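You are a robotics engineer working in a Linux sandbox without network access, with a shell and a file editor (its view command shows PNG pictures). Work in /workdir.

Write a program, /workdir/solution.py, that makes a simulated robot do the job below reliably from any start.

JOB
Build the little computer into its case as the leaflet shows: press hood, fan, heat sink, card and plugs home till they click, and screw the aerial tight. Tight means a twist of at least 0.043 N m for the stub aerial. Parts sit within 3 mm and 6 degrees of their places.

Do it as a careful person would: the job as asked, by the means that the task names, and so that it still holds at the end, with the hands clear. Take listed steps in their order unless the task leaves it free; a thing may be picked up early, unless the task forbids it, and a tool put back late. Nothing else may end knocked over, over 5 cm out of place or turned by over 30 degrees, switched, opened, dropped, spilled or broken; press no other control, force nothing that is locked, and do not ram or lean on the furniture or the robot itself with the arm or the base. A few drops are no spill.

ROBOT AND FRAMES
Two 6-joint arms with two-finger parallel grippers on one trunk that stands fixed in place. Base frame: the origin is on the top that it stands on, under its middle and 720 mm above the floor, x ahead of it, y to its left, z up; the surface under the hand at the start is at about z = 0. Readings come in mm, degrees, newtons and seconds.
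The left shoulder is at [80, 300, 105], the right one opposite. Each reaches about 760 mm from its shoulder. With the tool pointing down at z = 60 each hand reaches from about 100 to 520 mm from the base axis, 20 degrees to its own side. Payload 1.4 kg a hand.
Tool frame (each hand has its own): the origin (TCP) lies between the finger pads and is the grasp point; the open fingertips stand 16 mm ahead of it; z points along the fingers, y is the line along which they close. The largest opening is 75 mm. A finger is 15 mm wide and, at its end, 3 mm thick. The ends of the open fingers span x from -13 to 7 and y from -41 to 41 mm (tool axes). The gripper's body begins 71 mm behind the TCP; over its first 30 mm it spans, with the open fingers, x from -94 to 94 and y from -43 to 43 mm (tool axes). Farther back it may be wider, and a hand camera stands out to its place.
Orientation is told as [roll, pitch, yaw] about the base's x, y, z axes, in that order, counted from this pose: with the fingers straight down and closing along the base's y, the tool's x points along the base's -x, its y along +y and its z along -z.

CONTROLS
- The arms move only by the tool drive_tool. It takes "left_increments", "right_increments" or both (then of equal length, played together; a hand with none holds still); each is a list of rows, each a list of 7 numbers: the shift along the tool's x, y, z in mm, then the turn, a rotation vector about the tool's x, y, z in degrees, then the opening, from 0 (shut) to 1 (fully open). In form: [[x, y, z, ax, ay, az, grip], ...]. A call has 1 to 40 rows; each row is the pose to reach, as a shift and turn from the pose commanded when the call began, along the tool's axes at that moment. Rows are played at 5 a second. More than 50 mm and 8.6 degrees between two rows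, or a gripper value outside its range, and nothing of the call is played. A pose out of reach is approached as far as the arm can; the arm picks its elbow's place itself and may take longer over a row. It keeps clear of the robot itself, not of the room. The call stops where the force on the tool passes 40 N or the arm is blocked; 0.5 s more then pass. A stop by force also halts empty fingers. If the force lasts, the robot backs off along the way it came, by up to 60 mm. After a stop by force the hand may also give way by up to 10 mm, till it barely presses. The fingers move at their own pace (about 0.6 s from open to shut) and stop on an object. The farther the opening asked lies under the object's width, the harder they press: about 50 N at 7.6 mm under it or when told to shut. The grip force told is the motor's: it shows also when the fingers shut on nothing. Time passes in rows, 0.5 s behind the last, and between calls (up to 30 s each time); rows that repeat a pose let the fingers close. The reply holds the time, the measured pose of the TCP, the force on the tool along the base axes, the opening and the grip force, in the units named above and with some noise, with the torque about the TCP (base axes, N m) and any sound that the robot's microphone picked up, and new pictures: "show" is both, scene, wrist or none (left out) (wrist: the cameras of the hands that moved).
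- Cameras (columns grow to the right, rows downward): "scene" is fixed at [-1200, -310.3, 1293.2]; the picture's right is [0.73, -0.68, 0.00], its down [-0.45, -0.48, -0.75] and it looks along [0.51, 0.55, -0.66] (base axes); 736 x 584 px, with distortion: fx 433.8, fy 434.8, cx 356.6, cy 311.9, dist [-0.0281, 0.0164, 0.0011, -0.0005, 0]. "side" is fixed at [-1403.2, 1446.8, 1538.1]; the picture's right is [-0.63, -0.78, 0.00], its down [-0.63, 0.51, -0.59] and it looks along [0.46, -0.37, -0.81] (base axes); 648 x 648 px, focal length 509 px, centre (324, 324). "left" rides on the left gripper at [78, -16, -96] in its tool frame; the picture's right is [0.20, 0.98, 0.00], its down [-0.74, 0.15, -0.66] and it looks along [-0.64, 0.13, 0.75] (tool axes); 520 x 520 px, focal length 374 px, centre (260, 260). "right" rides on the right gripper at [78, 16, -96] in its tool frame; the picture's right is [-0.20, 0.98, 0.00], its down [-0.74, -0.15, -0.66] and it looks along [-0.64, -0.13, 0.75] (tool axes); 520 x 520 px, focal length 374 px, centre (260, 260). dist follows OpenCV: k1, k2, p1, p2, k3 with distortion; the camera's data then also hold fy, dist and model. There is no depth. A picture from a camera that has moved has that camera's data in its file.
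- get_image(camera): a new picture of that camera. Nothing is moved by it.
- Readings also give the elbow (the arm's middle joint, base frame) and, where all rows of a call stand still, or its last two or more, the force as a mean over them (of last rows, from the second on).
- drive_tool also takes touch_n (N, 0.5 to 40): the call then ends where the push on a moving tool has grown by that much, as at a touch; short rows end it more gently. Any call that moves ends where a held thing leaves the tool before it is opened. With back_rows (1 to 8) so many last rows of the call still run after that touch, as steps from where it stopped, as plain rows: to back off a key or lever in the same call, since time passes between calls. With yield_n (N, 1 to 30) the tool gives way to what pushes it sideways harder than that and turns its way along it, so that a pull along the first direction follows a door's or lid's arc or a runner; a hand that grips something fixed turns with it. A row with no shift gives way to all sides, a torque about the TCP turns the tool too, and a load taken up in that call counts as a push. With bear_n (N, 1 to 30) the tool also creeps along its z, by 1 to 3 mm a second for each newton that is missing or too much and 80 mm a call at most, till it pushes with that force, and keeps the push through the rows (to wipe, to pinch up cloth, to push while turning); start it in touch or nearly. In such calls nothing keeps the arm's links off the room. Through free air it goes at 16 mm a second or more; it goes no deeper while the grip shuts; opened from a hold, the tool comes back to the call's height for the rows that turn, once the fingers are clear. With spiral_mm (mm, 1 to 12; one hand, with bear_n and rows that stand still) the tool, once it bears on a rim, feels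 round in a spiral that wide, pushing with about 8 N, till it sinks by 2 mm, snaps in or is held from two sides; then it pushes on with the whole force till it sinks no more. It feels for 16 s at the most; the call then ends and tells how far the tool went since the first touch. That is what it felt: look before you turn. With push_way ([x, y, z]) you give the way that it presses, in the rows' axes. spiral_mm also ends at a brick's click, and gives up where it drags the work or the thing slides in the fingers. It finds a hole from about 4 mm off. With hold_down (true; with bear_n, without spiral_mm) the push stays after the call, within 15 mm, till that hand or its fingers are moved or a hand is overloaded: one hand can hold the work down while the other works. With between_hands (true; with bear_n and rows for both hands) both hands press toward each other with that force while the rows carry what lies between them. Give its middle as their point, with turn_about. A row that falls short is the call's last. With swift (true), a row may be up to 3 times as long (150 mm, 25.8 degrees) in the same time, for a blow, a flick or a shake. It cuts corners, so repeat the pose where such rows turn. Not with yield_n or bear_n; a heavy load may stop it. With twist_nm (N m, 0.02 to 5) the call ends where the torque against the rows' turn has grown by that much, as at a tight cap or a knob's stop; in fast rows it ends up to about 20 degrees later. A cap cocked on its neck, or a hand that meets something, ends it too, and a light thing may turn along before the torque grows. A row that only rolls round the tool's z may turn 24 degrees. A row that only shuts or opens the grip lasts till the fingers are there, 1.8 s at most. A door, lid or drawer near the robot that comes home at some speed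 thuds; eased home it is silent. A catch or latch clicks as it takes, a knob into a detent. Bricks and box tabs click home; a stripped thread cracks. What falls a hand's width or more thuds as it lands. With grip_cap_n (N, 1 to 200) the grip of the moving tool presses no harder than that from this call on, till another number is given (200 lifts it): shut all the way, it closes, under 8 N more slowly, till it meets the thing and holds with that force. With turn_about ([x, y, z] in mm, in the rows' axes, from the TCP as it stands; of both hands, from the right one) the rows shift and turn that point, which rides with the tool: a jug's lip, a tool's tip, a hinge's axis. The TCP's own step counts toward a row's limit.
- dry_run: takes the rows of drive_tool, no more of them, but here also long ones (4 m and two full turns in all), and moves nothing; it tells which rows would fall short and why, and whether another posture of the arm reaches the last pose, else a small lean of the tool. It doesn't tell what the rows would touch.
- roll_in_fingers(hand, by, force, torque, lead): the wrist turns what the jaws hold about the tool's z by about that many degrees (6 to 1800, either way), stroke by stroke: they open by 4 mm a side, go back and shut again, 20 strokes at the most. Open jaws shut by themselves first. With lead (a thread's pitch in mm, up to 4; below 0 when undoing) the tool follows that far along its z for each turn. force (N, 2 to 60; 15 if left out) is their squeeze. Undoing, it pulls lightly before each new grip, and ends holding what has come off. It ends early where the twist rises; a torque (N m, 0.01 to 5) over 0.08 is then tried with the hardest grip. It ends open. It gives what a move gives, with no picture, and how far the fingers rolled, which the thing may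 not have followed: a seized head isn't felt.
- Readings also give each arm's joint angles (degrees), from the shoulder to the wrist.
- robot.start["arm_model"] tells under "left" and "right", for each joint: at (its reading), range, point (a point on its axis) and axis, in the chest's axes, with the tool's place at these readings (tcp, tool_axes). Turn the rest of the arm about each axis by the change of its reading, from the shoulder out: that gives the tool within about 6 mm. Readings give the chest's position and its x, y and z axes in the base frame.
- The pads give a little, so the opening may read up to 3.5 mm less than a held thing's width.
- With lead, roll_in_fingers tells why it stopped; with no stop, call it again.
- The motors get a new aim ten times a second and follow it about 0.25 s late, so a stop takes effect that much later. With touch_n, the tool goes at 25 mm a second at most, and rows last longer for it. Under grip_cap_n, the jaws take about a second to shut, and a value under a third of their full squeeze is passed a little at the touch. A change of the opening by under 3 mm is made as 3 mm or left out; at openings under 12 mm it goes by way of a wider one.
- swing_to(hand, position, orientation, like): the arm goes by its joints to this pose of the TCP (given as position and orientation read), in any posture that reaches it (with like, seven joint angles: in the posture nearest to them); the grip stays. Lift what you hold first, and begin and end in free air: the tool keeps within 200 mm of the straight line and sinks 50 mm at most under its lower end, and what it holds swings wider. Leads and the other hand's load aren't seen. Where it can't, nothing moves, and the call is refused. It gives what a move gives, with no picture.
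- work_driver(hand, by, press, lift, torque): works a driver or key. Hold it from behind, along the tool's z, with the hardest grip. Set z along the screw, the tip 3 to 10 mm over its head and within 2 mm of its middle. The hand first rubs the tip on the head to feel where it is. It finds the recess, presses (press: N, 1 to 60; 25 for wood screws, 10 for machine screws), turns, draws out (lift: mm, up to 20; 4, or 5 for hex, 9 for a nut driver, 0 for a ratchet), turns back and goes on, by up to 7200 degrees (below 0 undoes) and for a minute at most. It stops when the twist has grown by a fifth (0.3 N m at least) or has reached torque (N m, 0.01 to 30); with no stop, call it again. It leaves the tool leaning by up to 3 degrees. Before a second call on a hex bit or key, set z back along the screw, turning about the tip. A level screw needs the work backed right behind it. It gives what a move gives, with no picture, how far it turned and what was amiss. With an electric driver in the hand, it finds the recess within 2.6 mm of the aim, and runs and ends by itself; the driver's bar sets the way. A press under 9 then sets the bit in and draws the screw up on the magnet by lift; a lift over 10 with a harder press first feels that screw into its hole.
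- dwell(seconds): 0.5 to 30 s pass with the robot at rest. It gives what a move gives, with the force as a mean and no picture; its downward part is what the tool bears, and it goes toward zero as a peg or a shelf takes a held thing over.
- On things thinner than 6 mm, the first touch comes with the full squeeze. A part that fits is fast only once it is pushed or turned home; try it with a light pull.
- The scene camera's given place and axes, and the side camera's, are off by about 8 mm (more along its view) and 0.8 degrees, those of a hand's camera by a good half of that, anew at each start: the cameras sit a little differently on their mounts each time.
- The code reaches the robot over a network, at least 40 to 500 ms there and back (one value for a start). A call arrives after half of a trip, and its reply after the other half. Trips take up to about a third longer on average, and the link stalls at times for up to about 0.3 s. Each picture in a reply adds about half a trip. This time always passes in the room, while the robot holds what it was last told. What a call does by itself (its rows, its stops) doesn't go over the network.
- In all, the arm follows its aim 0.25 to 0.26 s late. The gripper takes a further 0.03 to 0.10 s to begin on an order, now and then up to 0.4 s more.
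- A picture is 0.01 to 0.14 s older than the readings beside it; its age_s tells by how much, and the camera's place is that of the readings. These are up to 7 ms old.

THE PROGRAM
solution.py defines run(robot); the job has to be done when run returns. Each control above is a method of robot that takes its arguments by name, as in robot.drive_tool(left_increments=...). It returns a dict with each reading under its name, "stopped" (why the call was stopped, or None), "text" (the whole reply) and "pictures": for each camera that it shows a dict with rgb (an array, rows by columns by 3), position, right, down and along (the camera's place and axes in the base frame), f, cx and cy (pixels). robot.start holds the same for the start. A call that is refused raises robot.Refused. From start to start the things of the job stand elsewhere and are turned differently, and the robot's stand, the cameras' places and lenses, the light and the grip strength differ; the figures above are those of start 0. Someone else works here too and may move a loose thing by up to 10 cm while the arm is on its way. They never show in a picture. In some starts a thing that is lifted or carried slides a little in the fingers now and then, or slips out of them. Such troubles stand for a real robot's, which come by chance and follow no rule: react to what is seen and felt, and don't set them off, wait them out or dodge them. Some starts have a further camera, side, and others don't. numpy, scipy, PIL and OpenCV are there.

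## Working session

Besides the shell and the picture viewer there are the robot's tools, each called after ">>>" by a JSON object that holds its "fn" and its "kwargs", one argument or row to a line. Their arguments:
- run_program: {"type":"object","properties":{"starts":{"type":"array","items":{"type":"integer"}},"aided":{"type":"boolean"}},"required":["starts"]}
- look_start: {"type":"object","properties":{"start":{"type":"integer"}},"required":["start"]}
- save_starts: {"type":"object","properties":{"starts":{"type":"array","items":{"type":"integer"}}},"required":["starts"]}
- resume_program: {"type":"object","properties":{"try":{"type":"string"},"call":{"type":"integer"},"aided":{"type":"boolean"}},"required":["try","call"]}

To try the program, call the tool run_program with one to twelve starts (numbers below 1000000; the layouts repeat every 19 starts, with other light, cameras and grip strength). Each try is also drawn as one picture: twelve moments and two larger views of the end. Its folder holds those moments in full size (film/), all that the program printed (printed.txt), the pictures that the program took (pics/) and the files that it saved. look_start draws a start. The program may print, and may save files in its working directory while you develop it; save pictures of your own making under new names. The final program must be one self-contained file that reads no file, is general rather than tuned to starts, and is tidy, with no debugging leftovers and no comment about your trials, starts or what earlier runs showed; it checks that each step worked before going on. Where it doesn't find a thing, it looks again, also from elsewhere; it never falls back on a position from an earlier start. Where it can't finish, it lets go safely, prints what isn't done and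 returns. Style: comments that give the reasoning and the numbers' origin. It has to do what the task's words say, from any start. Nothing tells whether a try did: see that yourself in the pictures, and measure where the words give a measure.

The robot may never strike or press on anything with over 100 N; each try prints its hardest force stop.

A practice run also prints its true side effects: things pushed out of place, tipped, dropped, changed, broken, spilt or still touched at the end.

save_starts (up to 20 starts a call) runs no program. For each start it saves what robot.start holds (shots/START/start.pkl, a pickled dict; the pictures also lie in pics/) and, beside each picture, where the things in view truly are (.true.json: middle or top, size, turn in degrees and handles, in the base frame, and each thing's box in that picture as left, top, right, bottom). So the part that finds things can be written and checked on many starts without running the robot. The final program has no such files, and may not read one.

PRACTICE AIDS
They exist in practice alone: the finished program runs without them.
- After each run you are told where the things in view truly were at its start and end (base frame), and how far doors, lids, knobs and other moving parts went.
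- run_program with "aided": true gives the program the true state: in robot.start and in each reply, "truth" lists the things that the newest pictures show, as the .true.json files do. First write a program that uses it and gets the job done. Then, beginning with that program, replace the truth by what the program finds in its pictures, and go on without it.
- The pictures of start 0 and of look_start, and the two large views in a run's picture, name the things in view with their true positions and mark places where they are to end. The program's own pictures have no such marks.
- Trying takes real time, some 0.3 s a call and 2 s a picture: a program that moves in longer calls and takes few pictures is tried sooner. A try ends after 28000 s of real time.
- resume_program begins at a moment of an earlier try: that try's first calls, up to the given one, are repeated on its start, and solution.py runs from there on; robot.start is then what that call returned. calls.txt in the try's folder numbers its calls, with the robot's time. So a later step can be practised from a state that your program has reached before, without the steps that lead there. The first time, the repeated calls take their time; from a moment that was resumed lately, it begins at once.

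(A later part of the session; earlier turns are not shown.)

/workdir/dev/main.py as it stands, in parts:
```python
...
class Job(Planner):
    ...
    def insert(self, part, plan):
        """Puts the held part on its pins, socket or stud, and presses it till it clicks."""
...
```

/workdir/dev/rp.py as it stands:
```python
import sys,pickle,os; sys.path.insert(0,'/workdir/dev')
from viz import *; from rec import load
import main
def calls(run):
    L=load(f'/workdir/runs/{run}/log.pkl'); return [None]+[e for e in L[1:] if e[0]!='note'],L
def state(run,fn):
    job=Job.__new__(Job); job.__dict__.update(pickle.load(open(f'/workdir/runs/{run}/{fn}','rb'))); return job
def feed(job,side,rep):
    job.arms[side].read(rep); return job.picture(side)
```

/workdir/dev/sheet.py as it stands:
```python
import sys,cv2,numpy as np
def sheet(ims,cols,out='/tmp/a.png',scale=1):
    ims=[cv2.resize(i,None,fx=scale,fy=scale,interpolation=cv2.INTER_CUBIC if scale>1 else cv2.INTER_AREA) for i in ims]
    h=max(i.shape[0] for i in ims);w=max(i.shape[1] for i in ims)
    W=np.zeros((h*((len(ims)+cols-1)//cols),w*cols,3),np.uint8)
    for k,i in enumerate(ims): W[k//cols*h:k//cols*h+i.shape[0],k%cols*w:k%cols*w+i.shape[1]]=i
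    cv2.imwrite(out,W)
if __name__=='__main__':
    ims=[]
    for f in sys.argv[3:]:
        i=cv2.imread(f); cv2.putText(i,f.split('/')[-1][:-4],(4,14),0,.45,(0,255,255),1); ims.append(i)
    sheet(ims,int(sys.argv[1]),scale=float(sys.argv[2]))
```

```bash
cd /workdir/runs/027_start204; grep -v '^   sight' verbose.txt | sed -n '/PLAN aerial/,/Trouble/p' | grep -v 'see [0-9]* \(base\|hood\|board\)' | cut -c1-150 | head -60; grep -n 'Trouble\|PLAN' verbose.txt
```

```text
PLAN aerial right 10.8 0 board -3.4
   see 365 holder 0.75 px 522 innov [ 0.76 -0.2   0.03 -0.12 -0.07 -0.38] own [ 0.09 -0.13  0.01 -0.01  0.01 -0.07] 0.06s 
   see 365 aerial 0.58 px 299 innov [-0.12 -0.14  0.65  0.09  0.34 -1.01] own [ 0.11 -0.06  0.06  0.09  0.3  -0.  ] 0.10s 
  hover [ -2.18   5.09 -17.42  -0.04  -0.54  -1.1 ] [-0.    0.12 -0.54  0.7  -0.38 -0.54]
   see 368 holder 0.74 px 578 innov [ 0.73  0.62 -0.74  0.1  -0.02  0.02] own [ 0.1   0.08 -0.02  0.01  0.02  0.01] 0.19s 
   see 368 aerial 0.62 px 326 innov [-0.27 -0.05  0.55 -0.01 -0.1  -0.95] own [-0.03  0.01  0.04  0.01 -0.07 -0.  ] 0.08s 
  hover [0.2  0.33 1.08 0.36 0.09 0.05] [ 0.08  0.43 -0.04 -0.04  0.12  0.08]
   see 370 holder 0.70 px 752 innov [ 0.44  0.81 -0.07  0.25 -0.06 -0.2 ] own [ 0.1   0.02 -0.01  0.03 -0.   -0.01] 0.18s 
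   see 370 aerial 0.63 px 493 innov [-0.76 -0.18  1.34 -0.19 -0.21 -1.86] own [-0.08 -0.01  0.18 -0.04 -0.13 -0.  ] 0.09s 
  down [-0.23 -0.81  0.05  0.11  0.26  0.09] [ 0.07  0.08 -0.16  0.22 -0.02  0.17] [0.1, -0.7, 1.7]
   see 371 aerial 0.48 px 451 innov [-0.31  0.01  0.62  0.43  0.46 -2.42] own [ 0.03  0.11  0.18  0.46  0.35 -0.03] 0.15s 
   see 373 aerial 0.47 px 452 innov [-0.31 -0.34  0.62 -0.25 -0.08 -2.42] own [0. 0. 0. 0. 0. 0.] 0.13s 
  lifted 9.6 [-0.4   0.54  0.34  0.6   0.13  0.06] [ 0.16 -0.62  0.28 -0.21  0.03  0.06]
STATE 373 aeri_picked t 409.1 cpu 50.1
   see 376 aerial 0.48 px 450 innov [-0.4  -0.64  0.28 -0.66  0.19 -1.12] own [0. 0. 0. 0. 0. 0.] 0.10s 
  offset aerial [-2.12 -1.05 50.08  0.84  0.39  0.6 ] [] [ 0.58  0.03 -0.47  0.46 -0.57  0.35] [0.5, 0.3, 1.5] 413.8
  miss [ 2.46 -3.85  1.43 -3.36 -4.35  0.  ]
   see 379 aerial 0.46 px 451 innov [-0.16 -0.57  0.27 -0.62 -0.01 -1.6 ] own [0. 0. 0. 0. 0. 0.] 0.10s 
  offset aerial [ 2.63  4.06 28.55  0.59  0.01 -0.33] [] [-0.32 -0.13  0.12 -0.23  0.39 -0.12] [0.1, -0.6, 1.2] 416.9
  miss [ 5.36  2.23  0.69 -1.53 -2.34  0.  ]
   see 382 aerial 0.48 px 452 innov [-0.73 -0.59  0.67 -0.53  0.05 -2.14] own [0. 0. 0. 0. 0. 0.] 0.10s 
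  offset aerial [ 1.26 -0.03 27.84  0.22 -0.17  0.07] [] [ 0.07 -0.18  0.27 -0.01  0.29 -0.  ] [-0.1, -2.8, -0.2] 419.7
  miss [ 3.94 -1.8   0.65 -1.83 -2.46  0.  ]
   see 385 aerial 0.43 px 450 innov [-0.64 -0.36  0.57 -0.43  0.09 -1.35] own [0. 0. 0. 0. 0. 0.] 0.10s FAIL
  offset aerial [-0.89 -1.08 21.48  0.06  0.97  0.18] ['aerial'] [-0.15 -0.35 -1.63  1.86 -0.54 -0.37] [3.9, 1.7, 11.4] 422.6
  miss [ 1.05 -2.39  0.46 -1.36 -0.61  0.  ]
   see 388 aerial 0.44 px 450 innov [-0.59 -0.33  0.45 -0.45  0.12 -1.4 ] own [0. 0. 0. 0. 0. 0.] 0.11s FAIL
  offset aerial [-1.08 -1.35 21.52  0.03  1.01  0.26] ['aerial'] [-0.17 -0.36 -1.66  1.94 -0.61 -0.43] [2.4, 0.6, 9.4] 425.5
  miss [ 0.87 -2.66  0.46 -1.4  -0.58  0.  ]
   see 391 aerial 0.42 px 450 innov [-0.63 -0.38  0.54 -0.45  0.04 -1.12] own [0. 0. 0. 0. 0. 0.] 0.11s FAIL
  offset aerial [-1.17 -1.4  21.56  0.05  1.24  0.36] ['board', 'aerial'] [-0.24 -0.58 -1.32  1.64 -0.82 -0.58] [3.5, 1.9, 11.1] 428.4
  miss [ 0.78 -2.72  0.45 -1.39 -0.35  0.  ]
   see 394 aerial 0.42 px 450 innov [-0.56 -0.37  0.37 -0.5   0.12 -1.19] own [0. 0. 0. 0. 0. 0.] 0.10s FAIL
  offset aerial [-1.36 -1.41 21.5   0.11  1.27  0.18] ['board', 'aerial'] [-0.19 -0.67 -1.2   1.47 -0.76 -0.33] [2.5, 0.1, 9.7] 431.2
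  miss [ 0.58 -2.72  0.46 -1.31 -0.32  0.  ]
   see 397 aerial 0.44 px 448 innov [-0.58 -0.4   0.57 -0.48 -0.01 -1.43] own [0. 0. 0. 0. 0. 0.] 0.11s FAIL
  offset aerial [-1.4  -1.56 21.48  0.07  1.29  0.3 ] ['board', 'aerial'] [-0.22 -0.66 -1.21  1.52 -0.77 -0.48] [2.4, 0.0, 9.9] 434.0
  miss [ 0.54 -2.87  0.46 -1.35 -0.29  0.  ]
   see 400 aerial 0.41 px 447 innov [-0.5  -0.37  0.43 -0.49  0.01 -1.28] own [0. 0. 0. 0. 0. 0.] 0.11s FAIL
  offset aerial [-1.19 -1.52 21.5  -0.06  1.35  0.38] ['aerial'] [-0.32 -0.58 -1.26  1.58 -0.95 -0.7 ] [2.0, -0.3, 10.6] 436.9
  miss [ 0.75 -2.83  0.46 -1.49 -0.23  0.  ]
   see 403 aerial 0.42 px 449 innov [-0.45 -0.37  0.35 -0.5   0.02 -1.17] own [0. 0. 0. 0. 0. 0.] 0.10s FAIL
  offset aerial [-1.13 -1.29 21.56 -0.07  1.35  0.15] ['aerial'] [-0.35 -0.6  -1.26  1.56 -0.94 -0.52] [1.7, 0.2, 10.9] 439.7
  miss [ 0.82 -2.61  0.46 -1.51 -0.24  0.  ]
   see 406 aerial 0.44 px 446 innov [-0.48 -0.36  0.43 -0.48 -0.06 -1.01] own [0. 0. 0. 0. 0. 0.] 0.10s FAIL
  offset aerial [-1.12 -1.35 21.67 -0.07  1.35  0.03] ['aerial'] [-0.34 -0.64 -1.23  1.58 -0.96 -0.36] [2.0, -1.1, 10.9] 442.6
  miss [ 0.84 -2.69  0.47 -1.51 -0.26  0.  ]
   see 409 aerial 0.44 px 449 innov [-0.45 -0.36  0.46 -0.48 -0.07 -1.03] own [0. 0. 0. 0. 0. 0.] 0.10s FAIL
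  offset aerial [-1.04 -1.39 21.59  0.03  1.31  0.1 ] ['aerial'] [-0.28 -0.7  -1.15  1.5  -0.83 -0.39] [2.0, -0.3, 9.9] 445.4
  miss [ 0.91 -2.72  0.47 -1.4  -0.28  0.  ]
   see 412 aerial 0.43 px 450 innov [-0.47 -0.39  0.48 -0.52 -0.01 -1.04] own [0. 0. 0. 0. 0. 0.] 0.11s FAIL
  offset aerial [-1.01 -1.45 21.66  0.04  1.31  0.08] ['aerial'] [-0.28 -0.73 -1.13  1.53 -0.86 -0.37] [2.0, -1.1, 10.0] 448.2
  miss [ 0.95 -2.78  0.47 -1.4  -0.29  0.  ]
   see 415 aerial 0.42 px 449 innov [-0.5  -0.41  0.68 -0.44 -0.23 -1.57] own [0. 0. 0. 0. 0. 0.] 0.11s FAIL
  offset aerial [-1.06 -1.32 21.67  0.11  1.24  0.2 ] ['board', 'aerial'] [-0.24 -0.66 -1.25  1.6  -0.76 -0.41] [2.6, -1.2, 10.7] 451.1
  miss [ 0.91 -2.65  0.46 -1.34 -0.36  0.  ]
Trouble with the aerial: the aerial does not come to hang over its place.
PLAN aerial right 10.8 0 board -3.5
   see 451 holder 0.72 px 878 innov [-2.78 -0.93  0.03 -0.15 -0.12 -0.18] own [-0.04 -0.3  -0.02  0.01 -0.06 -0.05] 0.20s 
   see 451 aerial 0.67 px 263 innov [ 0.09 -0.11 -1.71  1.71  0.55 -0.91] own [ 0.25 -0.27 -1.2   1.61  0.54 -0.02] 0.09s 
72:PLAN board left 16 0 base -0.9
114:PLAN heat sink left 22 0 board -5.7
158:PLAN card right 4.7 0 board -6.4
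173:Trouble with the card: the fingers do not get round the card.
175:PLAN card left 4.7 0 board -5.2
221:PLAN hood left 58.7 10 table -6.5
237:PLAN hood left 58.7 0 base 0.0
288:PLAN fan left 34 0 hood -5.0
340:PLAN aerial right 10.8 0 board -3.4
438:Trouble with the aerial: the aerial does not come to hang over its place.
460:PLAN aerial right 10.8 0 board -3.5
589:PLAN receiver right 18 0 board -6.8
642:PLAN stick right 18 10 board -5.6
929:Trouble with the stick: the stick does not come to hang over its place.
1009:PLAN stick right 8.5 10 board -12.5
```

```bash
cd /workdir/runs/027_start204; sed -n '642,929p' verbose.txt | grep -v 'see [0-9]* \(base\|hood\|board\|holder\)\|miss' | cut -c1-150 | sed -n '8,100p'; sed -n '158,174p' verbose.txt | cut -c1-170
```

```text
  down [ 0.36 -0.93 -0.28  0.3  -0.15  0.35] [-0.    0.05  0.03  0.08 -0.03  0.13] [-0.3, 0.2, 2.0]
   see 644 stick 0.73 px 270 innov [-0.    0.17 -0.58 -0.35  0.92  0.3 ] own [ 0.   -0.24 -0.12 -0.33  0.76  0.32] 0.12s 
   see 646 stick 0.72 px 303 innov [-0.1   0.33 -0.32  0.09  0.18  0.02] own [0. 0. 0. 0. 0. 0.] 0.10s 
  lifted 17.1 [-0.9   0.11 -0.14 -0.38  0.9   0.69] [-0.18 -0.03  0.1   0.17  0.13 -0.08]
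STATE 646 stic_picked t 802.8 cpu 77.8
   see 649 stick 0.61 px 284 innov [ 0.17 -0.22  0.51  0.33 -0.36 -0.16] own [0. 0. 0. 0. 0. 0.] 0.06s 
  offset stick [-4.42 -3.67 53.    0.09  1.27  0.39] [] [ 0.05 -0.57 -0.06  0.18 -0.11  0.23] [-0.5, 0.1, 2.5] 807.3
   see 652 stick 0.71 px 256 innov [-0.44 -0.94  1.29  0.47  0.01  0.02] own [0. 0. 0. 0. 0. 0.] 0.06s 
  offset stick [ 1.93  1.78 28.84  0.08 -0.19 -0.08] [] [ 0.02  0.05 -0.17  0.16  0.01 -0.21] [0.0, -1.0, 2.5] 810.2
   see 655 stick 0.65 px 249 innov [-0.45 -1.34  1.26  0.03  0.    0.03] own [0. 0. 0. 0. 0. 0.] 0.07s 
  offset stick [ 1.    0.11 26.89 -0.27 -0.27 -0.  ] [] [-0.11  0.25 -0.14  0.23  0.01 -0.11] [-0.3, -2.1, 1.0] 813.1
   see 658 stick 0.62 px 129 innov [ 0.26 -0.54  0.68  0.03 -0.63  0.09] own [0. 0. 0. 0. 0. 0.] 0.05s 
  offset stick [-0.84  0.26 14.5   0.21  0.35 -0.05] [] [-0.02  0.29 -0.26  0.15 -0.07  0.05] [-0.1, -0.1, 1.8] 816.1
   WIDE stick
   see 660 stick 0.74 px 119 innov [-0.11 -6.54  2.25 -4.61  0.71  0.26] own [ 0.14 -5.72  1.52 -4.37  0.38  0.16] 0.06s 
  offset stick [-0.26 -4.29 11.22 -4.11  0.25 -0.25] [] [-0.02  0.29 -0.26  0.15 -0.07  0.05] [1.1, -1.3, 3.5] 818.7
  DIPPED stick [0. 0.] [-0.3 -4.3 11.2 -4.1  0.3 -0.3]
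RETRY stick
   see 662 stick 0.66 px 159 innov [-0.21 -0.79  0.77 -0.01  0.33  0.31] own [0. 0. 0. 0. 0. 0.] 0.06s 
  offset stick [-0.39 -4.59 17.02 -4.1   0.22 -0.12] [] [-0.08  0.01  0.15 -0.28  0.06 -0.09] [-2.2, -3.8, -1.9] 820.9
   see 665 stick 0.64 px 138 innov [-0.11 -0.66  0.83  0.19  0.17  0.26] own [0. 0. 0. 0. 0. 0.] 0.07s 
  offset stick [-1.12  0.77 16.4   0.58  0.51  0.13] [] [ 0.13  0.02 -0.13  0.07  0.11 -0.03] [0.3, -0.1, 1.4] 823.8
   see 667 stick 0.58 px 158 innov [-0.38 -0.22  0.83  0.74  0.91  0.46] own [-0.13  0.17  0.4   0.63  0.44  0.36] 0.07s 
  offset stick [-1.3   0.84 13.04  0.95  0.76  0.38] [] [ 0.13  0.02 -0.13  0.07  0.11 -0.03] [-1.5, -4.8, 3.2] 826.4
  DIPPED stick [0. 0.] [-1.3  0.8 13.   1.   0.8  0.4]
RETRY stick
   see 669 stick 0.56 px 165 innov [-0.27 -0.64  0.61  0.03  0.48  0.61] own [0. 0. 0. 0. 0. 0.] 0.05s 
  offset stick [-1.41  0.62 15.46  0.8   0.77  0.42] [] [-0.15  0.05  0.36 -0.5  -0.01 -0.04] [-1.8, -2.8, -2.1] 828.5
   see 672 stick 0.58 px 155 innov [-0.26 -0.53  0.58  0.15  0.48  0.37] own [0. 0. 0. 0. 0. 0.] 0.05s 
  offset stick [-0.28  0.28 17.07  0.55  0.8  -0.27] [] [-0.1  -0.32  0.26 -0.15 -0.14  0.16] [0.7, -0.4, 3.4] 831.3
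   see 675 stick 0.57 px 142 innov [-0.15 -0.41  0.45  0.12  0.37  0.32] own [0. 0. 0. 0. 0. 0.] 0.05s 
  offset stick [-0.2  -1.08 15.37  0.32  0.28  0.06] [] [ 0.08  0.11 -0.14  0.28  0.1   0.02] [0.8, 0.0, 1.8] 834.2
   see 677 stick 0.62 px 139 innov [-0.1   0.51  0.42  1.06  0.45  0.33] own [0.04 0.71 0.21 0.98 0.15 0.27] 0.06s 
  offset stick [ 0.24 -0.52 13.24  1.38  0.29  0.35] [] [ 0.08  0.11 -0.14  0.28  0.1   0.02] [-3.1, -5.9, 4.1] 836.8
  DIPPED stick [1. 0.] [ 0.2 -0.5 13.2  1.4  0.3  0.3]
RETRY stick
   see 679 stick 0.57 px 152 innov [-0.13 -0.4   0.43  0.11  0.23  0.3 ] own [0. 0. 0. 0. 0. 0.] 0.06s 
  offset stick [-0.15 -0.48 17.75  1.31  0.43  0.33] [] [-0.12 -0.06  0.06 -0.25 -0.15 -0.15] [-1.7, -3.0, -2.2] 838.9
   see 682 stick 0.63 px 176 innov [-0.09 -0.21  0.36  0.22  0.23  0.35] own [0. 0. 0. 0. 0. 0.] 0.05s 
  offset stick [-0.8   1.42 18.8   0.68  0.69  0.13] [] [ 0.07 -0.34 -0.21  0.26  0.05 -0.05] [-0.7, -2.3, 2.6] 841.7
   see 685 stick 0.62 px 189 innov [-0.1  -0.32  0.32  0.03  0.26  0.45] own [0. 0. 0. 0. 0. 0.] 0.06s 
  offset stick [-1.17  1.78 18.86  0.64  0.71  0.14] [] [ 0.03 -0.28 -0.35  0.26  0.07 -0.08] [0.3, 0.4, 4.8] 844.6
   see 688 stick 0.64 px 150 innov [-0.11 -0.15  0.3   0.21  0.28  0.34] own [0. 0. 0. 0. 0. 0.] 0.06s 
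  offset stick [-0.03  0.8  13.53  0.27  0.32  0.07] [] [-0.01  0.09  0.24 -0.12 -0.04 -0.01] [-0.2, -0.3, 4.1] 847.4
   see 690 stick 0.64 px 152 innov [-0.12  0.    0.36  0.46  0.28  0.37] own [0.   0.23 0.13 0.41 0.1  0.3 ] 0.06s 
  offset stick [ 0.02  1.19 13.36  0.77  0.35  0.31] [] [-0.01  0.09  0.24 -0.12 -0.04 -0.01] [-2.7, -4.5, 4.1] 849.9
  DIPPED stick [-1.  0.] [ 0.   1.2 13.4  0.8  0.4  0.3]
RETRY stick
   see 692 stick 0.59 px 181 innov [-0.09 -0.33  0.31 -0.01  0.21  0.26] own [0. 0. 0. 0. 0. 0.] 0.06s 
  offset stick [-0.68  1.28 17.6   0.74  0.59  0.26] [] [-0.11 -0.14  0.25 -0.39 -0.05 -0.06] [-3.0, -3.9, -2.9] 852.0
   see 695 stick 0.61 px 192 innov [-0.07 -0.09  0.22  0.14  0.29  0.35] own [0. 0. 0. 0. 0. 0.] 0.06s 
  offset stick [-1.73  1.11 14.67  0.39  0.75 -0.26] [] [-0.12 -0.12  0.38 -0.46 -0.2   0.16] [0.4, -1.0, 1.7] 854.8
   see 698 stick 0.63 px 197 innov [-0.11 -0.06  0.26  0.23  0.37  0.3 ] own [0. 0. 0. 0. 0. 0.] 0.06s 
  offset stick [-2.1   0.64 14.81  0.43  0.39 -0.25] [] [ 0.09  0.22 -0.19  0.08  0.19  0.34] [0.0, 0.4, 2.0] 857.7
   see 700 stick 0.63 px 194 innov [-0.13  0.24  0.34  0.65  0.37  0.37] own [-0.01  0.41  0.14  0.57  0.13  0.3 ] 0.06s 
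  offset stick [-1.99  1.48 13.55  1.02  0.45 -0.  ] [] [ 0.09  0.22 -0.19  0.08  0.19  0.34] [-0.4, -2.7, 6.3] 860.3
  DIPPED stick [0.  0.9] [-2.   1.5 13.6  1.   0.4 -0. ]
RETRY stick
   see 702 stick 0.60 px 202 innov [0.01 0.7  0.06 0.85 0.2  0.09] own [0. 0. 0. 0. 0. 0.] 0.06s 
  offset stick [-1.89  0.95 16.61  0.92  0.47 -0.02] [] [-0.1  -0.12  0.42 -0.35  0.    0.  ] [-2.3, -4.9, -2.5] 862.4
   see 705 stick 0.64 px 169 innov [-0.06 -0.29  0.13 -0.12  0.13  0.08] own [0. 0. 0. 0. 0. 0.] 0.05s 
  offset stick [ 0.68  0.69 15.87  0.38  0.4   0.19] [] [-0.03  0.13 -0.28  0.16 -0.11 -0.15] [0.5, 0.8, 1.8] 865.2
   see 707 stick 0.68 px 157 innov [-0.24 -1.64  0.3  -1.4   0.2   0.23] own [-0.13 -1.29  0.01 -1.25  0.13  0.17] 0.07s 
  offset stick [ 0.69 -0.23 13.72 -0.84  0.38  0.28] [] [-0.03  0.13 -0.28  0.16 -0.11 -0.15] [-1.2, -1.6, 6.8] 867.9
  DIPPED stick [ 0.  -0.9] [ 0.7 -0.2 13.7 -0.8  0.4  0.3]
RETRY stick
   see 709 stick 0.58 px 166 innov [ 0.08  0.21  0.05  0.17 -0.13  0.  ] own [0. 0. 0. 0. 0. 0.] 0.06s 
  offset stick [ 2.11 -1.75 15.8  -1.19  0.15  0.18] [] [-0.13 -0.06  0.5  -0.15  0.01 -0.06] [-2.3, -3.8, -2.3] 870.0
   see 712 stick 0.64 px 155 innov [-0.04 -0.31  0.19 -0.25  0.01  0.16] own [0. 0. 0. 0. 0. 0.] 0.05s 
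  offset stick [-0.   -1.   15.33  0.58  0.33  0.2 ] [] [ 0.05  0.01  0.1  -0.04  0.11 -0.1 ] [0.7, 0.3, 1.7] 873.2
   see 715 stick 0.65 px 146 innov [-0.02  0.11  0.13  0.14  0.11  0.06] own [0. 0. 0. 0. 0. 0.] 0.05s 
  offset stick [ 0.19 -2.57 13.74  0.18  0.41  0.16] [] [ 0.01 -0.07  0.47 -0.27 -0.16 -0.16] [-1.4, -3.5, 1.3] 876.0
   see 718 stick 0.58 px 188 innov [0.03 0.1  0.11 0.1  0.07 0.12] own [0. 0. 0. 0. 0. 0.] 0.06s 
  offset stick [-1.74 -0.71 15.21  0.64  0.66 -0.02] [] [ 0.08 -0.09  0.18 -0.34  0.18  0.05] [0.7, -1.4, 1.7] 879.0
   see 721 stick 0.64 px 154 innov [-0.05 -0.13  0.2  -0.05  0.12  0.2 ] own [0. 0. 0. 0. 0. 0.] 0.06s 
  offset stick [-0.21 -1.86 13.71  0.32  0.32  0.06] [] [ 0.02  0.09  0.22 -0.18  0.02  0.04] [1.1, 0.8, 3.9] 881.9
   see 723 stick 0.63 px 159 innov [0.02 0.21 0.23 0.38 0.05 0.23] own [ 0.06  0.31  0.12  0.36 -0.01  0.18] 0.07s 
  offset stick [-0.15 -1.47 13.66  0.69  0.25  0.21] [] [ 0.02  0.09  0.22 -0.18  0.02  0.04] [-2.4, -6.4, 3.3] 884.4
  DIPPED stick [1.9 0. ] [-0.1 -1.5 13.7  0.7  0.3  0.2]
RETRY stick
   see 725 stick 0.61 px 196 innov [-0.02  0.02  0.02  0.02  0.08  0.16] own [0. 0. 0. 0. 0. 0.] 0.06s 
  offset stick [-1.33 -0.81 20.42  0.75  0.54  0.17] [] [-0.14 -0.07 -0.51  0.15 -0.03 -0.11] [-2.5, -5.1, -2.2] 886.4
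   see 728 stick 0.64 px 180 innov [ 0.09  0.36 -0.03  0.31 -0.12 -0.02] own [0. 0. 0. 0. 0. 0.] 0.05s 
  offset stick [-0.24  1.65 19.21  0.47  0.69  0.03] [] [ 0.06 -0.39 -0.16  0.37 -0.07  0.01] [-0.1, -0.5, 5.6] 889.4
   see 731 stick 0.62 px 202 innov [-0.07 -0.4   0.06 -0.4   0.05  0.2 ] own [0. 0. 0. 0. 0. 0.] 0.06s 
  offset stick [-0.95  2.38 19.41  0.52  0.61  0.11] [] [ 0.02 -0.12 -0.72  0.64  0.04 -0.08] [0.5, -0.9, 4.9] 892.2
   see 734 stick 0.62 px 195 innov [0.01 0.13 0.01 0.11 0.04 0.13] own [0. 0. 0. 0. 0. 0.] 0.06s 
  offset stick [-1.11  1.55 19.36  0.13  0.87  0.22] [] [-0.12 -0.17 -0.61  0.63 -0.47 -0.28] [0.4, -0.6, 6.7] 895.1
   see 737 stick 0.63 px 196 innov [-0.    0.26 -0.03  0.2   0.1   0.16] own [0. 0. 0. 0. 0. 0.] 0.07s 
  offset stick [-0.9   1.51 19.28  0.48  0.55  0.44] [] [ 0.11 -0.22 -0.54  0.56 -0.01 -0.35] [0.6, -1.6, 6.4] 898.0
   see 740 stick 0.62 px 195 innov [-0.05  0.06 -0.    0.04  0.12  0.17] own [0. 0. 0. 0. 0. 0.] 0.06s 
  offset stick [-0.67  1.99 19.36  0.3   0.74  0.3 ] [] [-0.11 -0.22 -0.55  0.56 -0.3  -0.34] [0.4, -0.8, 5.5] 901.0
   see 743 stick 0.64 px 194 innov [-0.06  0.05  0.05  0.08  0.11  0.17] own [0. 0. 0. 0. 0. 0.] 0.06s 
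PLAN card right 4.7 0 board -6.4
   see 141 card 0.67 px 566 innov [-1.36 -1.57  1.3  -0.07  0.08  0.42] own [ 0.01 -0.39  0.03  0.02 -0.02  0.19] 0.09s 
  hover [  1.41  -1.46 -57.45  -0.51   0.36  -0.47] [ 0.24  0.2  -0.13  0.24 -0.86 -0.11]
   see 144 card 0.70 px 662 innov [ 0.28 -0.82  1.26 -0.53 -0.38  0.46] own [ 0.   -0.01  0.02 -0.03 -0.03  0.1 ] 0.11s 
  hover [-2.73 -0.57  2.15  0.2  -0.82  0.29] [-0.16  0.04  0.19 -0.18  0.67 -0.06]
   see 147 card 0.69 px 659 innov [ 0.48 -0.03  0.4  -0.23 -0.26  0.24] own [-0.01  0.02  0.   -0.01 -0.02  0.04] 0.13s 
  hover [-0.86  0.12  0.05  0.04 -0.42  0.09] [ 0.06 -0.02 -0.06  0.09  0.32  0.07]
   see 149 card 0.71 px 680 innov [ 0.65 -0.59  0.41 -0.3  -0.4   0.22] own [-0.02  0.05 -0.   -0.02 -0.03  0.02] 0.16s 
  down [ 0.    4.55 -7.29 -0.98 -0.17  0.16] [ 0.08 -0.59 -1.28  0.76  0.02  0.11] [-0.2, 0.6, 8.0]
   see 151 card 0.69 px 632 innov [-0.72 -0.54  0.39 -0.29 -0.08  0.01] own [-0.    0.02  0.   -0.01 -0.02 -0.01] 0.13s 
  hover [ 0.6   4.5  -7.06 -1.3  -0.06  0.12] [-0.14 -0.25  0.19 -0.38 -0.02 -0.14]
   see 154 card 0.70 px 654 innov [ 0.23 -0.24  0.13 -0.21 -0.15 -0.04] own [-0.    0.03 -0.   -0.01 -0.01 -0.01] 0.15s 
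  hover [-0.17  0.35  0.14  0.3  -0.24  0.12] [ 0.12  0.32 -0.29  0.24  0.18  0.24]
   see 156 card 0.74 px 650 innov [ 0.25 -0.2   0.21  0.02 -0.24 -0.04] own [ 0.01  0.03  0.   -0.   -0.01 -0.01] 0.15s 
  down [-0.57  6.23 -6.47 -1.41 -0.19  0.19] [-0.06 -0.54 -1.1   0.19 -0.14  0.07] [0.4, 0.3, 9.1]
Trouble with the card: the fingers do not get round the card.
SWAY 0.7
```

```bash
cd /workdir/runs; for r in 027_start202 027_start200; do grep -v '^   see\|^   sight' $r/verbose.txt | grep -B4 -A1 'DRY' | cut -c1-330 | head -24; done
```

```text
SWAY 0.7
SWAY 0.35
PLAN board left 25.7 20 base -11.0
  hover [ -3.52   0.65 -62.62  -0.07  -1.98   0.19] [ 0.08 -0.15  1.12 -0.66  0.06  0.06]
   DRY left hand would fall short: row 5, 6, 7, 8, 9, 10 (row 5: the arm would meet the robot's body; short by 9.0 mm and 0.0 degrees; no clear posture reaches the last pose from here)
Trouble with the board: the left arm would fall short.
SWAY 0.7
PLAN board right 25.7 35 table -7.0
  hover [  8.38   5.67 -81.17  -0.1    1.4    1.25] [ 0.59  0.03 -0.21  0.79 -0.02  0.37]
  hover [ 0.46 -3.57 -3.67  0.24 -0.09 -0.16] [-0.38 -0.29 -0.1   0.41  0.02 -0.53]
   DRY right hand would fall short: row 1, 2, 3 (row 1: the arm would meet the robot's body; short by 7.0 mm and 1.0 degrees; no clear posture reaches the last pose from here; it does with the tool turned by [6.0, -11.0, -9.0] degrees about the base axes)
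Trouble with the board: the right arm would fall short.
--
PLAN board right 16 0 table -14.1
  hover [ -1.32   0.47 -66.14   3.56   2.06   0.33] [ 0.41 -0.1  -0.37  0.53 -0.64  0.16]
  hover [ 3.02  2.47 -3.66  0.28 -0.    0.1 ] [-0.39 -0.74  0.43 -0.02 -0.13 -0.37]
  hover [-0.1   0.57 -1.76 -0.08  0.06 -0.14] [-0.02 -0.18 -0.08  0.23  0.1  -0.13]
   DRY right hand would fall short: row 3, 4 (row 3: the arm would meet the robot's body; short by 10.0 mm and 0.0 degrees; no clear posture reaches the last pose from here; it does with the tool turned by [13.0, 8.0, -1.0] degrees about the base axes)
Trouble with the board: the right arm would fall short.
STATE 128 heat_done t 140.3 cpu 19.7
SWAY 0.7
PLAN card right 33 0 board -8.1
  hover [  2.15  -2.27 -53.89   0.37   0.23   1.19] [-0.04 -0.52 -0.16  0.03 -0.56  0.06]
   DRY right hand would fall short: row 6, 7, 8, 9 (row 6: the arm would meet the robot's body; short by 7.0 mm and 1.0 degrees; no clear posture reaches the last pose from here; it does with the tool turned by [-12.0, -9.0, 0.0] degrees about the base axes)
Trouble with the card: the right arm would fall short.
```

```bash
cd /workdir/runs; for r in 025_* 027_*; do awk -v r=$r '/STATE.*picked/{h=1} /STATE.*done/{h=0} /^PLAN/{h=0} /WIDE/{getline; if (h) print r, $0}' $r/verbose.txt; done | cut -c1-150 | sed 's/_start/ /; s/  */ /g'
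```

```text
025 77 see 883 stick 0.78 px 289 innov [ 0.77 2.47 1.45 4.03 -0.96 -0.07] own [ 0.82 3.2 0.83 4. -0.8 -0.1 ] 0.04s 
025 79 see 1199 base 0.81 px 580 innov [-0.23 0.48 -1.6 0.02 0.11 0.12] own [-0.61 0.57 -0.05 -0.02 0.01 0.12] 0.12s 
025 79 see 1216 base 0.80 px 580 innov [ 0.36 0.48 -1.55 -0. 0.07 0.04] own [-0.07 0.6 -0.06 -0.03 0. 0.04] 0.13s 
025 79 see 1502 stick 0.64 px 201 innov [-1.03 4.26 -0.23 4.53 1.66 0.22] own [-0.79 4.24 -0.28 4.4 1.08 0.21] 0.07s 
025 79 see 1723 stick 0.75 px 204 innov [-1.92 -0.04 -0.66 -0.22 1.52 -0.95] own [-1.66 -0.06 -0.3 -0.14 1.49 -0.72] 0.05s 
025 79 see 1803 stick 0.74 px 202 innov [-1.94 -0.26 0.91 -0.29 1.49 1.36] own [-1.68 -0.28 0.53 -0.26 1.46 1.1 ] 0.05s 
025 82 see 141 board 0.66 px 2175 innov [ 7.02 -1.39 -9.98 -4.66 -24.17 -0.17] own [ 7.78 -1.14 -11.14 -4.04 -24.01 -0.18] 0.15s 
025 82 see 151 board 0.64 px 2479 innov [-2.57 0.81 10.51 5. 16.86 -0.47] own [-2.69 0.98 10.67 4.16 16.66 -0.3 ] 0.17s 
025 82 see 200 board 0.66 px 2159 innov [ 6.46 -0.94 -10.32 -3.1 -23.17 -0.05] own [ 7.24 -0.69 -11.55 -2.65 -23.01 -0.06] 0.18s 
025 82 see 627 base 0.75 px 830 innov [-0.95 0.22 1.18 -0.46 0.13 -0.13] own [-0.58 1.34 0.03 -0.06 0.04 -0.13] 0.26s 
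025 84 see 696 stick 0.66 px 268 innov [-1.01 4.78 1.16 3.42 0.59 -0.72] own [-0.81 3.9 0.44 3.33 0.54 -0.54] 0.04s 
025 84 see 740 stick 0.73 px 294 innov [ 1.75 -6.27 -1.13 -4.52 -0.93 1.06] own [ 1.47 -5.06 -0.2 -4.44 -0.94 0.91] 0.05s 
025 84 see 745 stick 0.64 px 295 innov [-1.07 3.91 0.25 3.63 0.84 -1.01] own [-0.95 3.76 0.14 3.55 0.71 -0.86] 0.04s 
025 85 see 380 base 0.82 px 390 innov [ 0.69 0.22 -1.48 -0.03 -0.23 0.05] own [ 0.04 0.4 -0.05 0.03 -0.02 0.05] 0.15s 
025 85 see 382 base 0.82 px 412 innov [ 1.24 0.46 -0.89 -0.03 -0.08 -0.04] own [ 0.95 0.64 -0.05 0.01 -0.01 -0.04] 0.14s 
025 85 see 584 base 0.85 px 239 innov [ 0.49 -1.99 -0.02 -0. 0. 0.56] own [ 0.51 -1.96 -0. -0. 0. 0.56] 0.14s 
025 85 see 783 stick 0.71 px 309 innov [-1.04 -4.44 1.19 -2.98 0.86 0.39] own [-0.81 -3.63 0.61 -2.93 0.68 0.31] 0.04s 
025 85 see 786 stick 0.71 px 322 innov [ 1.22 5.53 -0.14 4.87 -0.93 -0.58] own [ 1.04 5.07 0.16 4.81 -0.81 -0.5 ] 0.04s 
025 85 see 1039 stick 0.74 px 221 innov [-5.12 0.6 -1.94 0.08 3.61 -0.42] own [-4.11 0.41 -0.71 0.15 3.52 -0.31] 0.04s 
025 87 see 78 board 0.74 px 1870 innov [ 0.01 -1.16 -1.95 -5.56 0.01 0.42] own [ 0.1 -1.57 -1.61 -5.51 -0.01 0.33] 0.14s 
025 87 see 457 receiver 0.77 px 122 innov [ 2.26 -0.71 -1.05 -1.21 -2.2 -1.13] own [ 1.76 -1.59 -0.23 -2.2 -1.77 -0.79] 0.05s 
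025 87 see 460 receiver 0.84 px 201 innov [-1.86 1.29 4.19 3.55 1.04 1.9 ] own [-1.71 1.47 3.19 3.46 0.95 1.86] 0.05s 
025 87 see 489 stick 0.75 px 357 innov [-1.5 0.04 -0.35 -0.36 1.5 0.67] own [-1.28 -0.31 -0.06 -0.36 1.2 0.57] 0.05s 
025 87 see 929 stick 0.84 px 322 innov [ 0.61 2.58 1.12 4. -0.77 -0.78] own [ 0.65 3.44 0.44 3.96 -0.62 -0.69] 0.04s 
025 87 see 1234 base 0.83 px 584 innov [ 1.2 0.01 -1.59 -0.2 -0.09 0.48] own [ 0.6 0.03 -0.06 -0.01 -0.04 0.43] 0.13s 
025 87 see 1236 base 0.77 px 405 innov [-0.33 -0.11 -0.17 -0.01 0.09 -0.55] own [-0.19 -0.06 -0. 0. 0.03 -0.56] 0.12s 
025 87 see 1288 base 0.81 px 600 innov [ 0.91 0.33 -0.91 -0.09 -0.14 0.21] own [ 0.38 0.18 -0.05 0.01 -0.05 0.19] 0.13s 
025 87 see 1509 stick 0.82 px 154 innov [-0.02 -3.11 2.97 -3.28 0.15 0.08] own [ 0.05 -3.12 2.03 -3.25 0.1 0.14] 0.06s 
025 87 see 1531 stick 0.76 px 179 innov [ -0.69 -10.04 -9.87 -1.57 -0.09 0.61] own [ -0.62 -10.09 -10.45 -1.8 -0.13 0.51] 0.07s 
025 87 see 1534 stick 0.56 px 147 innov [ 0.48 12.99 5.32 6.24 0.07 -0.16] own [ 0.45 13.02 4.39 6.54 0.03 -0.19] 0.06s 
025 87 see 1540 stick 0.81 px 152 innov [ 0.08 9.23 3.68 1.82 0.1 -0.05] own [ 0.03 9.44 5. 2.18 0.21 -0.1 ] 0.07s 
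025 87 see 1549 stick 0.74 px 113 innov [ 0.05 -17.7 -6.21 -9.45 -0.35 -0.22] own [ -0.21 -17.94 -7.7 -9.99 -0.23 -0.12] 0.06s 
025 87 see 1552 stick 0.82 px 181 innov [ 0.62 14.36 11.88 7.74 -0.14 -0.21] own [ 0.82 14.49 8.94 7.67 -0.22 -0.29] 0.06s 
025 87 see 1569 stick 0.74 px 145 innov [ -0.41 -12.56 -2.36 -5.45 0.2 -0.02] own [ -0.35 -12.6 -4.45 -5.63 0.09 0.08] 0.05s 
025 89 see 430 base 0.73 px 877 innov [ 0.31 -1.04 0.41 0.21 -0.14 -0.62] own [-0.21 -1.72 0.01 0.03 -0.01 -0.62] 0.18s 
025 89 see 622 stick 0.57 px 304 innov [ 0.2 -4.48 1.47 -2.92 -0.16 -0.13] own [ 0.06 -3.75 0.74 -2.91 -0.1 -0.1 ] 0.07s 
025 92 see 453 base 0.67 px 415 innov [-0.63 -1.05 2.54 0.12 0.37 0.39] own [ 0.25 -0.81 0.05 -0.02 0.03 0.37] 0.13s 
025 92 see 615 receiver 0.66 px 339 innov [-0.04 -3.23 0.59 -1.98 -0.31 0.04] own [ 0.02 -2.21 0.1 -1.88 -0.17 -0.05] 0.07s 
025 92 see 666 stick 0.68 px 221 innov [-0.11 1.91 -0.23 2.05 0.27 0.31] own [-0.15 2.09 0.16 2.06 0.23 0.24] 0.05s 
025 92 see 675 stick 0.64 px 239 innov [ 0.43 -1.94 1.03 -2.88 -0.46 0.47] own [ 0.57 -2.39 0.14 -2.81 -0.49 0.39] 0.05s 
025 92 see 809 stick 0.58 px 196 innov [-1.5 0.43 -0.21 0.5 1.74 -0.24] own [-1.3 0.53 -0.11 0.57 1.31 -0.21] 0.04s 
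025 92 see 822 base 0.78 px 567 innov [ 1.5 -0.65 -3.64 -0.19 0.29 0.03] own [ 1.72 0.38 -0.1 -0.01 0. 0.04] 0.14s 
025 92 see 969 stick 0.66 px 283 innov [-1.26 -6.23 2.22 -4.03 0.89 0.99] own [-0.98 -4.76 0.91 -3.91 0.73 0.76] 0.05s 
025 92 see 1168 stick 0.66 px 199 innov [ 3.72 -1.22 0.52 -1.37 -3.73 0.81] own [ 3.68 -1.04 0.51 -1.04 -3.68 0.65] 0.05s 
025 92 see 1322 stick 0.68 px 207 innov [-5. 0.67 -1.79 0.46 3.74 -1.18] own [-4.23 0.47 -0.75 0.37 3.71 -0.9 ] 0.06s 
025 92 see 1405 stick 0.79 px 319 innov [ 1.28 -6.06 1.48 -3.88 -0.57 -1.29] own [ 0.98 -4.45 0.4 -3.73 -0.55 -0.98] 0.06s 
025 92 see 1435 stick 0.68 px 307 innov [-1.42 6.61 -0.53 4.78 0.55 1.22] own [-1.16 5.19 0.32 4.69 0.61 1.03] 0.08s 
025 92 see 1437 stick 0.77 px 288 innov [ 1.26 -7. 1. -5.44 -0.58 -1.08] own [ 1.04 -5.94 0.27 -5.3 -0.58 -0.88] 0.07s 
025 92 see 1450 stick 0.67 px 325 innov [ 0.59 -3.45 0.2 -2.8 -0.14 0.12] own [ 0.48 -2.8 -0.2 -2.69 -0.21 0.14] 0.07s 
025 92 see 1657 stick 0.73 px 231 innov [-0.66 1.37 -0.77 2.11 0.7 -0. ] own [-0.68 1.71 -0.1 2.09 0.62 -0.03] 0.04s 
025 92 see 1663 stick 0.68 px 227 innov [ 0.94 -3.06 -0.15 -3.29 -1.02 0.41] own [ 0.84 -3.14 -0.29 -3.26 -0.82 0.34] 0.05s 
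025 92 see 1798 stick 0.63 px 264 innov [-0.41 1.17 1.17 2.06 -0.02 -0.06] own [-0.3 1.86 0.15 2.1 0.03 -0.11] 0.06s 
027 200 see 964 base 0.52 px 1075 innov [ 13.04 -11.95 2.79 -1.55 -0.28 0.52] own [11.82 -5.79 0. -0.1 -0.03 0.49] 0.24s 
027 200 see 967 base 0.54 px 966 innov [ 4.85 -12.06 0.06 -0.6 -0.27 -0.28] own [ 4.05 -9.65 -0.02 -0.08 -0.03 -0.26] 0.21s 
027 200 see 970 base 0.52 px 955 innov [ 3. -8.43 0.36 -0.44 -0.19 0.28] own [ 2.45 -6.9 -0.01 -0.07 -0.04 0.3 ] 0.20s 
027 200 see 973 base 0.53 px 952 innov [ 2.95 -9.05 0.77 -0.61 -0.14 0.34] own [ 2.6 -7.11 0. -0.11 -0.04 0.35] 0.20s 
027 200 see 976 base 0.56 px 953 innov [ 2.83 -8.49 0.35 -0.5 -0.14 0.26] own [ 2.53 -6.8 -0.02 -0.11 -0.04 0.26] 0.20s 
027 200 see 979 base 0.52 px 996 innov [ 3.18 -10.45 0.85 -0.62 -0.16 0.22] own [ 2.79 -8.59 0. -0.13 -0.06 0.23] 0.20s 
027 200 see 982 base 0.50 px 993 innov [ 3.52 -10.35 0.37 -0.46 -0.16 0.22] own [ 3.15 -8.83 -0.01 -0.1 -0.05 0.22] 0.20s 
027 200 see 985 base 0.53 px 998 innov [ 2.35 -10.86 0.75 -0.64 -0.14 0.04] own [ 2.07 -8.8 -0.01 -0.14 -0.05 0.04] 0.21s 
027 200 see 988 base 0.55 px 992 innov [ 3.35 -11.3 0.96 -0.62 -0.15 0.3 ] own [ 2.98 -9.4 0. -0.13 -0.05 0.3 ] 0.21s 
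027 200 see 991 base 0.54 px 998 innov [ 3.39 -10.91 0.64 -0.59 -0.16 0.35] own [ 2.99 -8.99 -0.01 -0.13 -0.05 0.35] 0.21s 
027 200 see 994 base 0.54 px 997 innov [ 2.45 -11.86 0.55 -0.57 -0.19 0.31] own [ 1.97 -10.08 -0.02 -0.14 -0.07 0.31] 0.22s 
027 200 see 997 base 0.60 px 951 innov [ 1.55 -10.89 0.7 -0.65 -0.19 0.19] own [ 1.07 -8.94 -0.01 -0.17 -0.07 0.2 ] 0.20s 
027 200 see 1000 base 0.52 px 958 innov [ 1.5 -8.21 0.41 -0.35 -0.17 0.07] own [ 0.92 -7.2 -0. -0.1 -0.06 0.02] 0.20s 
027 201 see 212 hood 0.58 px 2953 innov [ 0.06 -0.02 -6.23 -0.18 0.04 -0.47] own [ 0.26 -0.02 -6.37 -0.16 0.05 -0.43] 0.22s 
027 203 see 578 receiver 0.58 px 144 innov [ 1.35 3.4 -1.92 2.77 -0.76 -0.58] own [ 1. 2.22 -0.33 2.1 -0.73 -0.49] 0.06s 
027 204 see 660 stick 0.74 px 119 innov [-0.11 -6.54 2.25 -4.61 0.71 0.26] own [ 0.14 -5.72 1.52 -4.37 0.38 0.16] 0.06s 
027 204 see 863 stick 0.74 px 186 innov [-2.58 -0.31 -1.55 -0.55 1.18 -0.85] own [-1.74 -0.39 -0.66 -0.45 1.17 -0.66] 0.06s 
027 204 see 877 stick 0.74 px 235 innov [ 4.23 -0.52 0.87 -0.07 -2.47 3.23] own [ 3.7 -0.43 -0.02 -0.09 -2.55 3.11] 0.08s 
027 208 see 724 receiver 0.64 px 176 innov [-0.3 -3.67 0.07 -4.96 0.57 0.11] own [-0.36 -4.2 0.59 -5.22 0.5 0.16] 0.06s 
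027 208 see 773 receiver 0.65 px 128 innov [ 0.06 2.48 0.37 3.66 0.03 -0.16] own [ 0.14 2.73 0.02 3.59 -0.05 -0.15] 0.06s 
```

```bash
cd /workdir; python - <<'E'
import sys; sys.path.insert(0,'dev')
from rp import *
C,L=calls('027_start206')
for e in C[::-1]:
    if e and 'truth' in e[2] and e[2]['truth']:
        for t in e[2]['truth']: print(t)
        break
E
cat dev/probe2.py; cat dev/viz.py | head -60
```

```text
{'name': 'case base', 'centre': [309.0, 3.0, 12.0], 'size': [150.0, 100.0, 23.0], 'yaw': -72.0, 'tilt': 0, 'foot_top_z': [0.0, 23.0]}
{'name': 'computer board', 'centre': [310.0, 3.0, 25.0], 'size': [88.0, 56.0, 17.0], 'yaw': -72.0, 'tilt': 0, 'foot_top_z': [16.0, 33.0]}
{'name': 'heat sink', 'centre': [297.0, 17.0, 27.0], 'size': [22.0, 22.0, 18.0], 'yaw': 108.0, 'tilt': 0, 'foot_top_z': [18.0, 36.0]}
{'name': 'servo card', 'centre': [323.0, 22.0, 30.0], 'size': [33.0, 8.0, 25.0], 'yaw': 108.0, 'tilt': 0, 'foot_top_z': [18.0, 43.0]}
{'name': 'case hood', 'centre': [400.0, 310.0, 22.0], 'size': [118.0, 59.0, 44.0], 'yaw': -179.0, 'tilt': 0, 'foot_top_z': [0.0, 44.0]}
{'name': 'cooling fan', 'centre': [388.0, -255.0, 8.0], 'size': [34.0, 34.0, 15.0], 'yaw': 163.0, 'tilt': 0, 'foot_top_z': [0.0, 15.0]}
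{'name': 'stub aerial', 'centre': [267.0, -200.0, 58.0], 'size': [12.0, 12.0, 92.0], 'yaw': -90.0, 'tilt': 0, 'foot_top_z': [12.0, 104.0]}
{'name': 'trackball receiver', 'centre': [227.0, -197.0, 37.0], 'size': [18.0, 8.0, 49.0], 'yaw': -90.0, 'tilt': 0, 'foot_top_z': [12.0, 61.0]}
{'name': 'memory stick', 'centre': [227.0, -141.0, 41.0], 'size': [18.0, 8.0, 57.0], 'yaw': -90.0, 'tilt': 0, 'foot_top_z': [12.0, 69.0]}
{'name': 'wrist rest', 'centre': [307.0, 430.0, 12.0], 'size': [120.0, 38.0, 24.0], 'yaw': 0.0, 'tilt': 0, 'foot_top_z': [0.0, 24.0]}
{'name': 'trackball ball', 'centre': [177.0, -280.0, 25.0], 'size': [40.0, 40.0, 40.0], 'yaw': 9.0, 'tilt': 0, 'foot_top_z': [5.0, 45.0]}
{'name': 'small dish', 'centre': [232.0, 345.0, 11.0], 'size': [66.0, 66.0, 22.0], 'yaw': -90.0, 'tilt': 0, 'foot_top_z': [0.0, 22.0]}
{'name': 'small dish', 'centre': [177.0, -280.0, 11.0], 'size': [66.0, 66.0, 22.0], 'yaw': -93.0, 'tilt': 0, 'foot_top_z': [0.0, 22.0]}
{'name': 'key cap', 'centre': [347.0, 520.0, 8.0], 'size': [26.0, 26.0, 15.0], 'yaw': -90.0, 'tilt': 0, 'foot_top_z': [0.0, 15.0]}
{'name': 'plug holder', 'centre': [247.0, -170.0, 11.0], 'size': [110.0, 80.0, 22.0], 'yaw': -90.0, 'tilt': 0, 'foot_top_z': [0.0, 22.0]}
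{'name': 'resin ball', 'centre': [427.0, 585.0, 33.0], 'size': [52.0, 52.0, 52.0], 'yaw': -90.0, 'tilt': 0, 'foot_top_z': [7.0, 59.0]}
import sys,time; sys.path.insert(0,'/workdir/dev')
from hooks import *
def run(robot):
    quiet(); robot=Log(robot); job=restore(robot,'/workdir/runs/025_start88/state_278_heat_done.pkl')
    b=job.belief; part=PARTS['card']; at=b.where('card')
    for s in job.arms: job.park(s)
    for skew in (-30,-20,-10,0,10,20,30):
        line=f'skew {skew}: '
        for lean in (0,10,15,20,24,28,35):
            tips=flat(0,0,12+6.3*np.sin(np.radians(lean)),skew)
            best=''
            for flip in (0,180):
                g=tips@flat(yaw=flip)@DOWN@pose(turn=(0,-lean,0))@pose(-TIPS)
                for sg in (1,-1):
                    g=tips@flat(yaw=flip)@DOWN@pose(turn=(0,sg*lean,0))@pose(-TIPS)
                    t=at@g
                    if t[1,0]>0 or t[2,0]<-0.01: continue
                    h=Hold('right',g,4.7,lean); e=job.ease(part,h,at,20,24)
                    ok=[w for w in (0.7,0.35,0.1) if job.gets_there(h,at,job.clearing(part,h),True,w)]
                    best=f'{e:5.1f}/{max(ok,default=0):4}'
            line+=f' L{lean} {best}'
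        say(line)
    # handover
    A,B='left','right'
    toolA=pose((300,0,230))@flat(yaw=-70)@pose(turn=(0,-90,0))@DOWN
    say(toolA.round(2))
    for roll in (0,90):
        j=b.joints_for(A,toolA@flat(yaw=roll),np.array([-50,20,110,-20,90,0.]))
        say('A joints',j)
        job.arms[A].grip=0.25
        job.play(A,[j]*3,show='both')
        T=b.where(A)
        for lean in (0,20,35):
            line=f'roll {roll} lean {lean}: '
            for yaw in (0,45,90,135,180):
                far=None
                for d in (80,60,45,30,20,10,0):
                    tb=pose(carry(T,TIPS))@flat(yaw=70)@pose(turn=(0,-lean,0))@flat(yaw=yaw-70)@DOWN@pose(-TIPS-(0,0,d))
                    jb=b.joints_for(B,tb)
                    if jb is None or job.arms[B].slack(jb)<0: continue
                    arm=job.arms[B]; arm.grip=0.45
                    ok=arm.passes([arm.forward(q) for q in arm.through([arm.aimed(),np.r_[job.PARKED[:5],jb[5]]+(0,-10,-10,0,0,0),b.joints_for(B,tb@pose((0,0,-60))) if b.joints_for(B,tb@pose((0,0,-60))) is not None else jb,jb])])
                    print(roll,lean,yaw,d,ok,robot.dry[:300])
                    if ok: far=(d,round(gap(hand_shape(19),T,hand_shape(34),tb,40)))
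                line+=f' y{yaw}:{far}'
            say(line)
import sys; sys.path.insert(0,'/workdir/dev')
from main import *
from sheet import sheet
np.set_printoptions(precision=2,suppress=True,linewidth=190)
COLS=[(0,255,255),(255,0,255),(0,255,0),(0,0,255),(255,255,0),(255,128,0),(255,255,255)]*3
def draw(pic,items,scale=2,pad=14,box=None,gain=1.5,text='',size=None):
    """items: (shape, at, others)"""
    uvs=[pic.lines(s,at,pic.visible(s,at,o))[1] for s,at,o in items]
    al=np.concatenate(uvs+[np.zeros((0,2))])
    if box is None and len(al):
        lo=np.maximum(al.min(0).astype(int)-pad,0); hi=np.minimum(al.max(0).astype(int)+pad,520)
    else:
        box=box or (0,0,520,520); lo,hi=np.array(box[:2]),np.array(box[2:])
    if size: scale=min(size/max(hi-lo),6)
    im=pic.rgb[lo[1]:hi[1],lo[0]:hi[0],::-1]
    im=cv2.resize((255*(im/255.)**(1/gain)).astype(np.uint8),None,fx=scale,fy=scale,interpolation=cv2.INTER_CUBIC)
    for uv,col in zip(uvs,COLS):
        for u,v in np.round((uv-lo+.5)*scale-.5).astype(int):
            if u>=0 and v>=0: im[v:v+1+(scale>3),u:u+1+(scale>3)]=col
    im=np.ascontiguousarray(im[::-1,::-1])
    for i,t in enumerate(text.split('\n')):
        cv2.putText(im,t,(3,14+15*i),0,.45,(0,0,0),3); cv2.putText(im,t,(3,14+15*i),0,.45,(255,255,255),1)
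    return im
```

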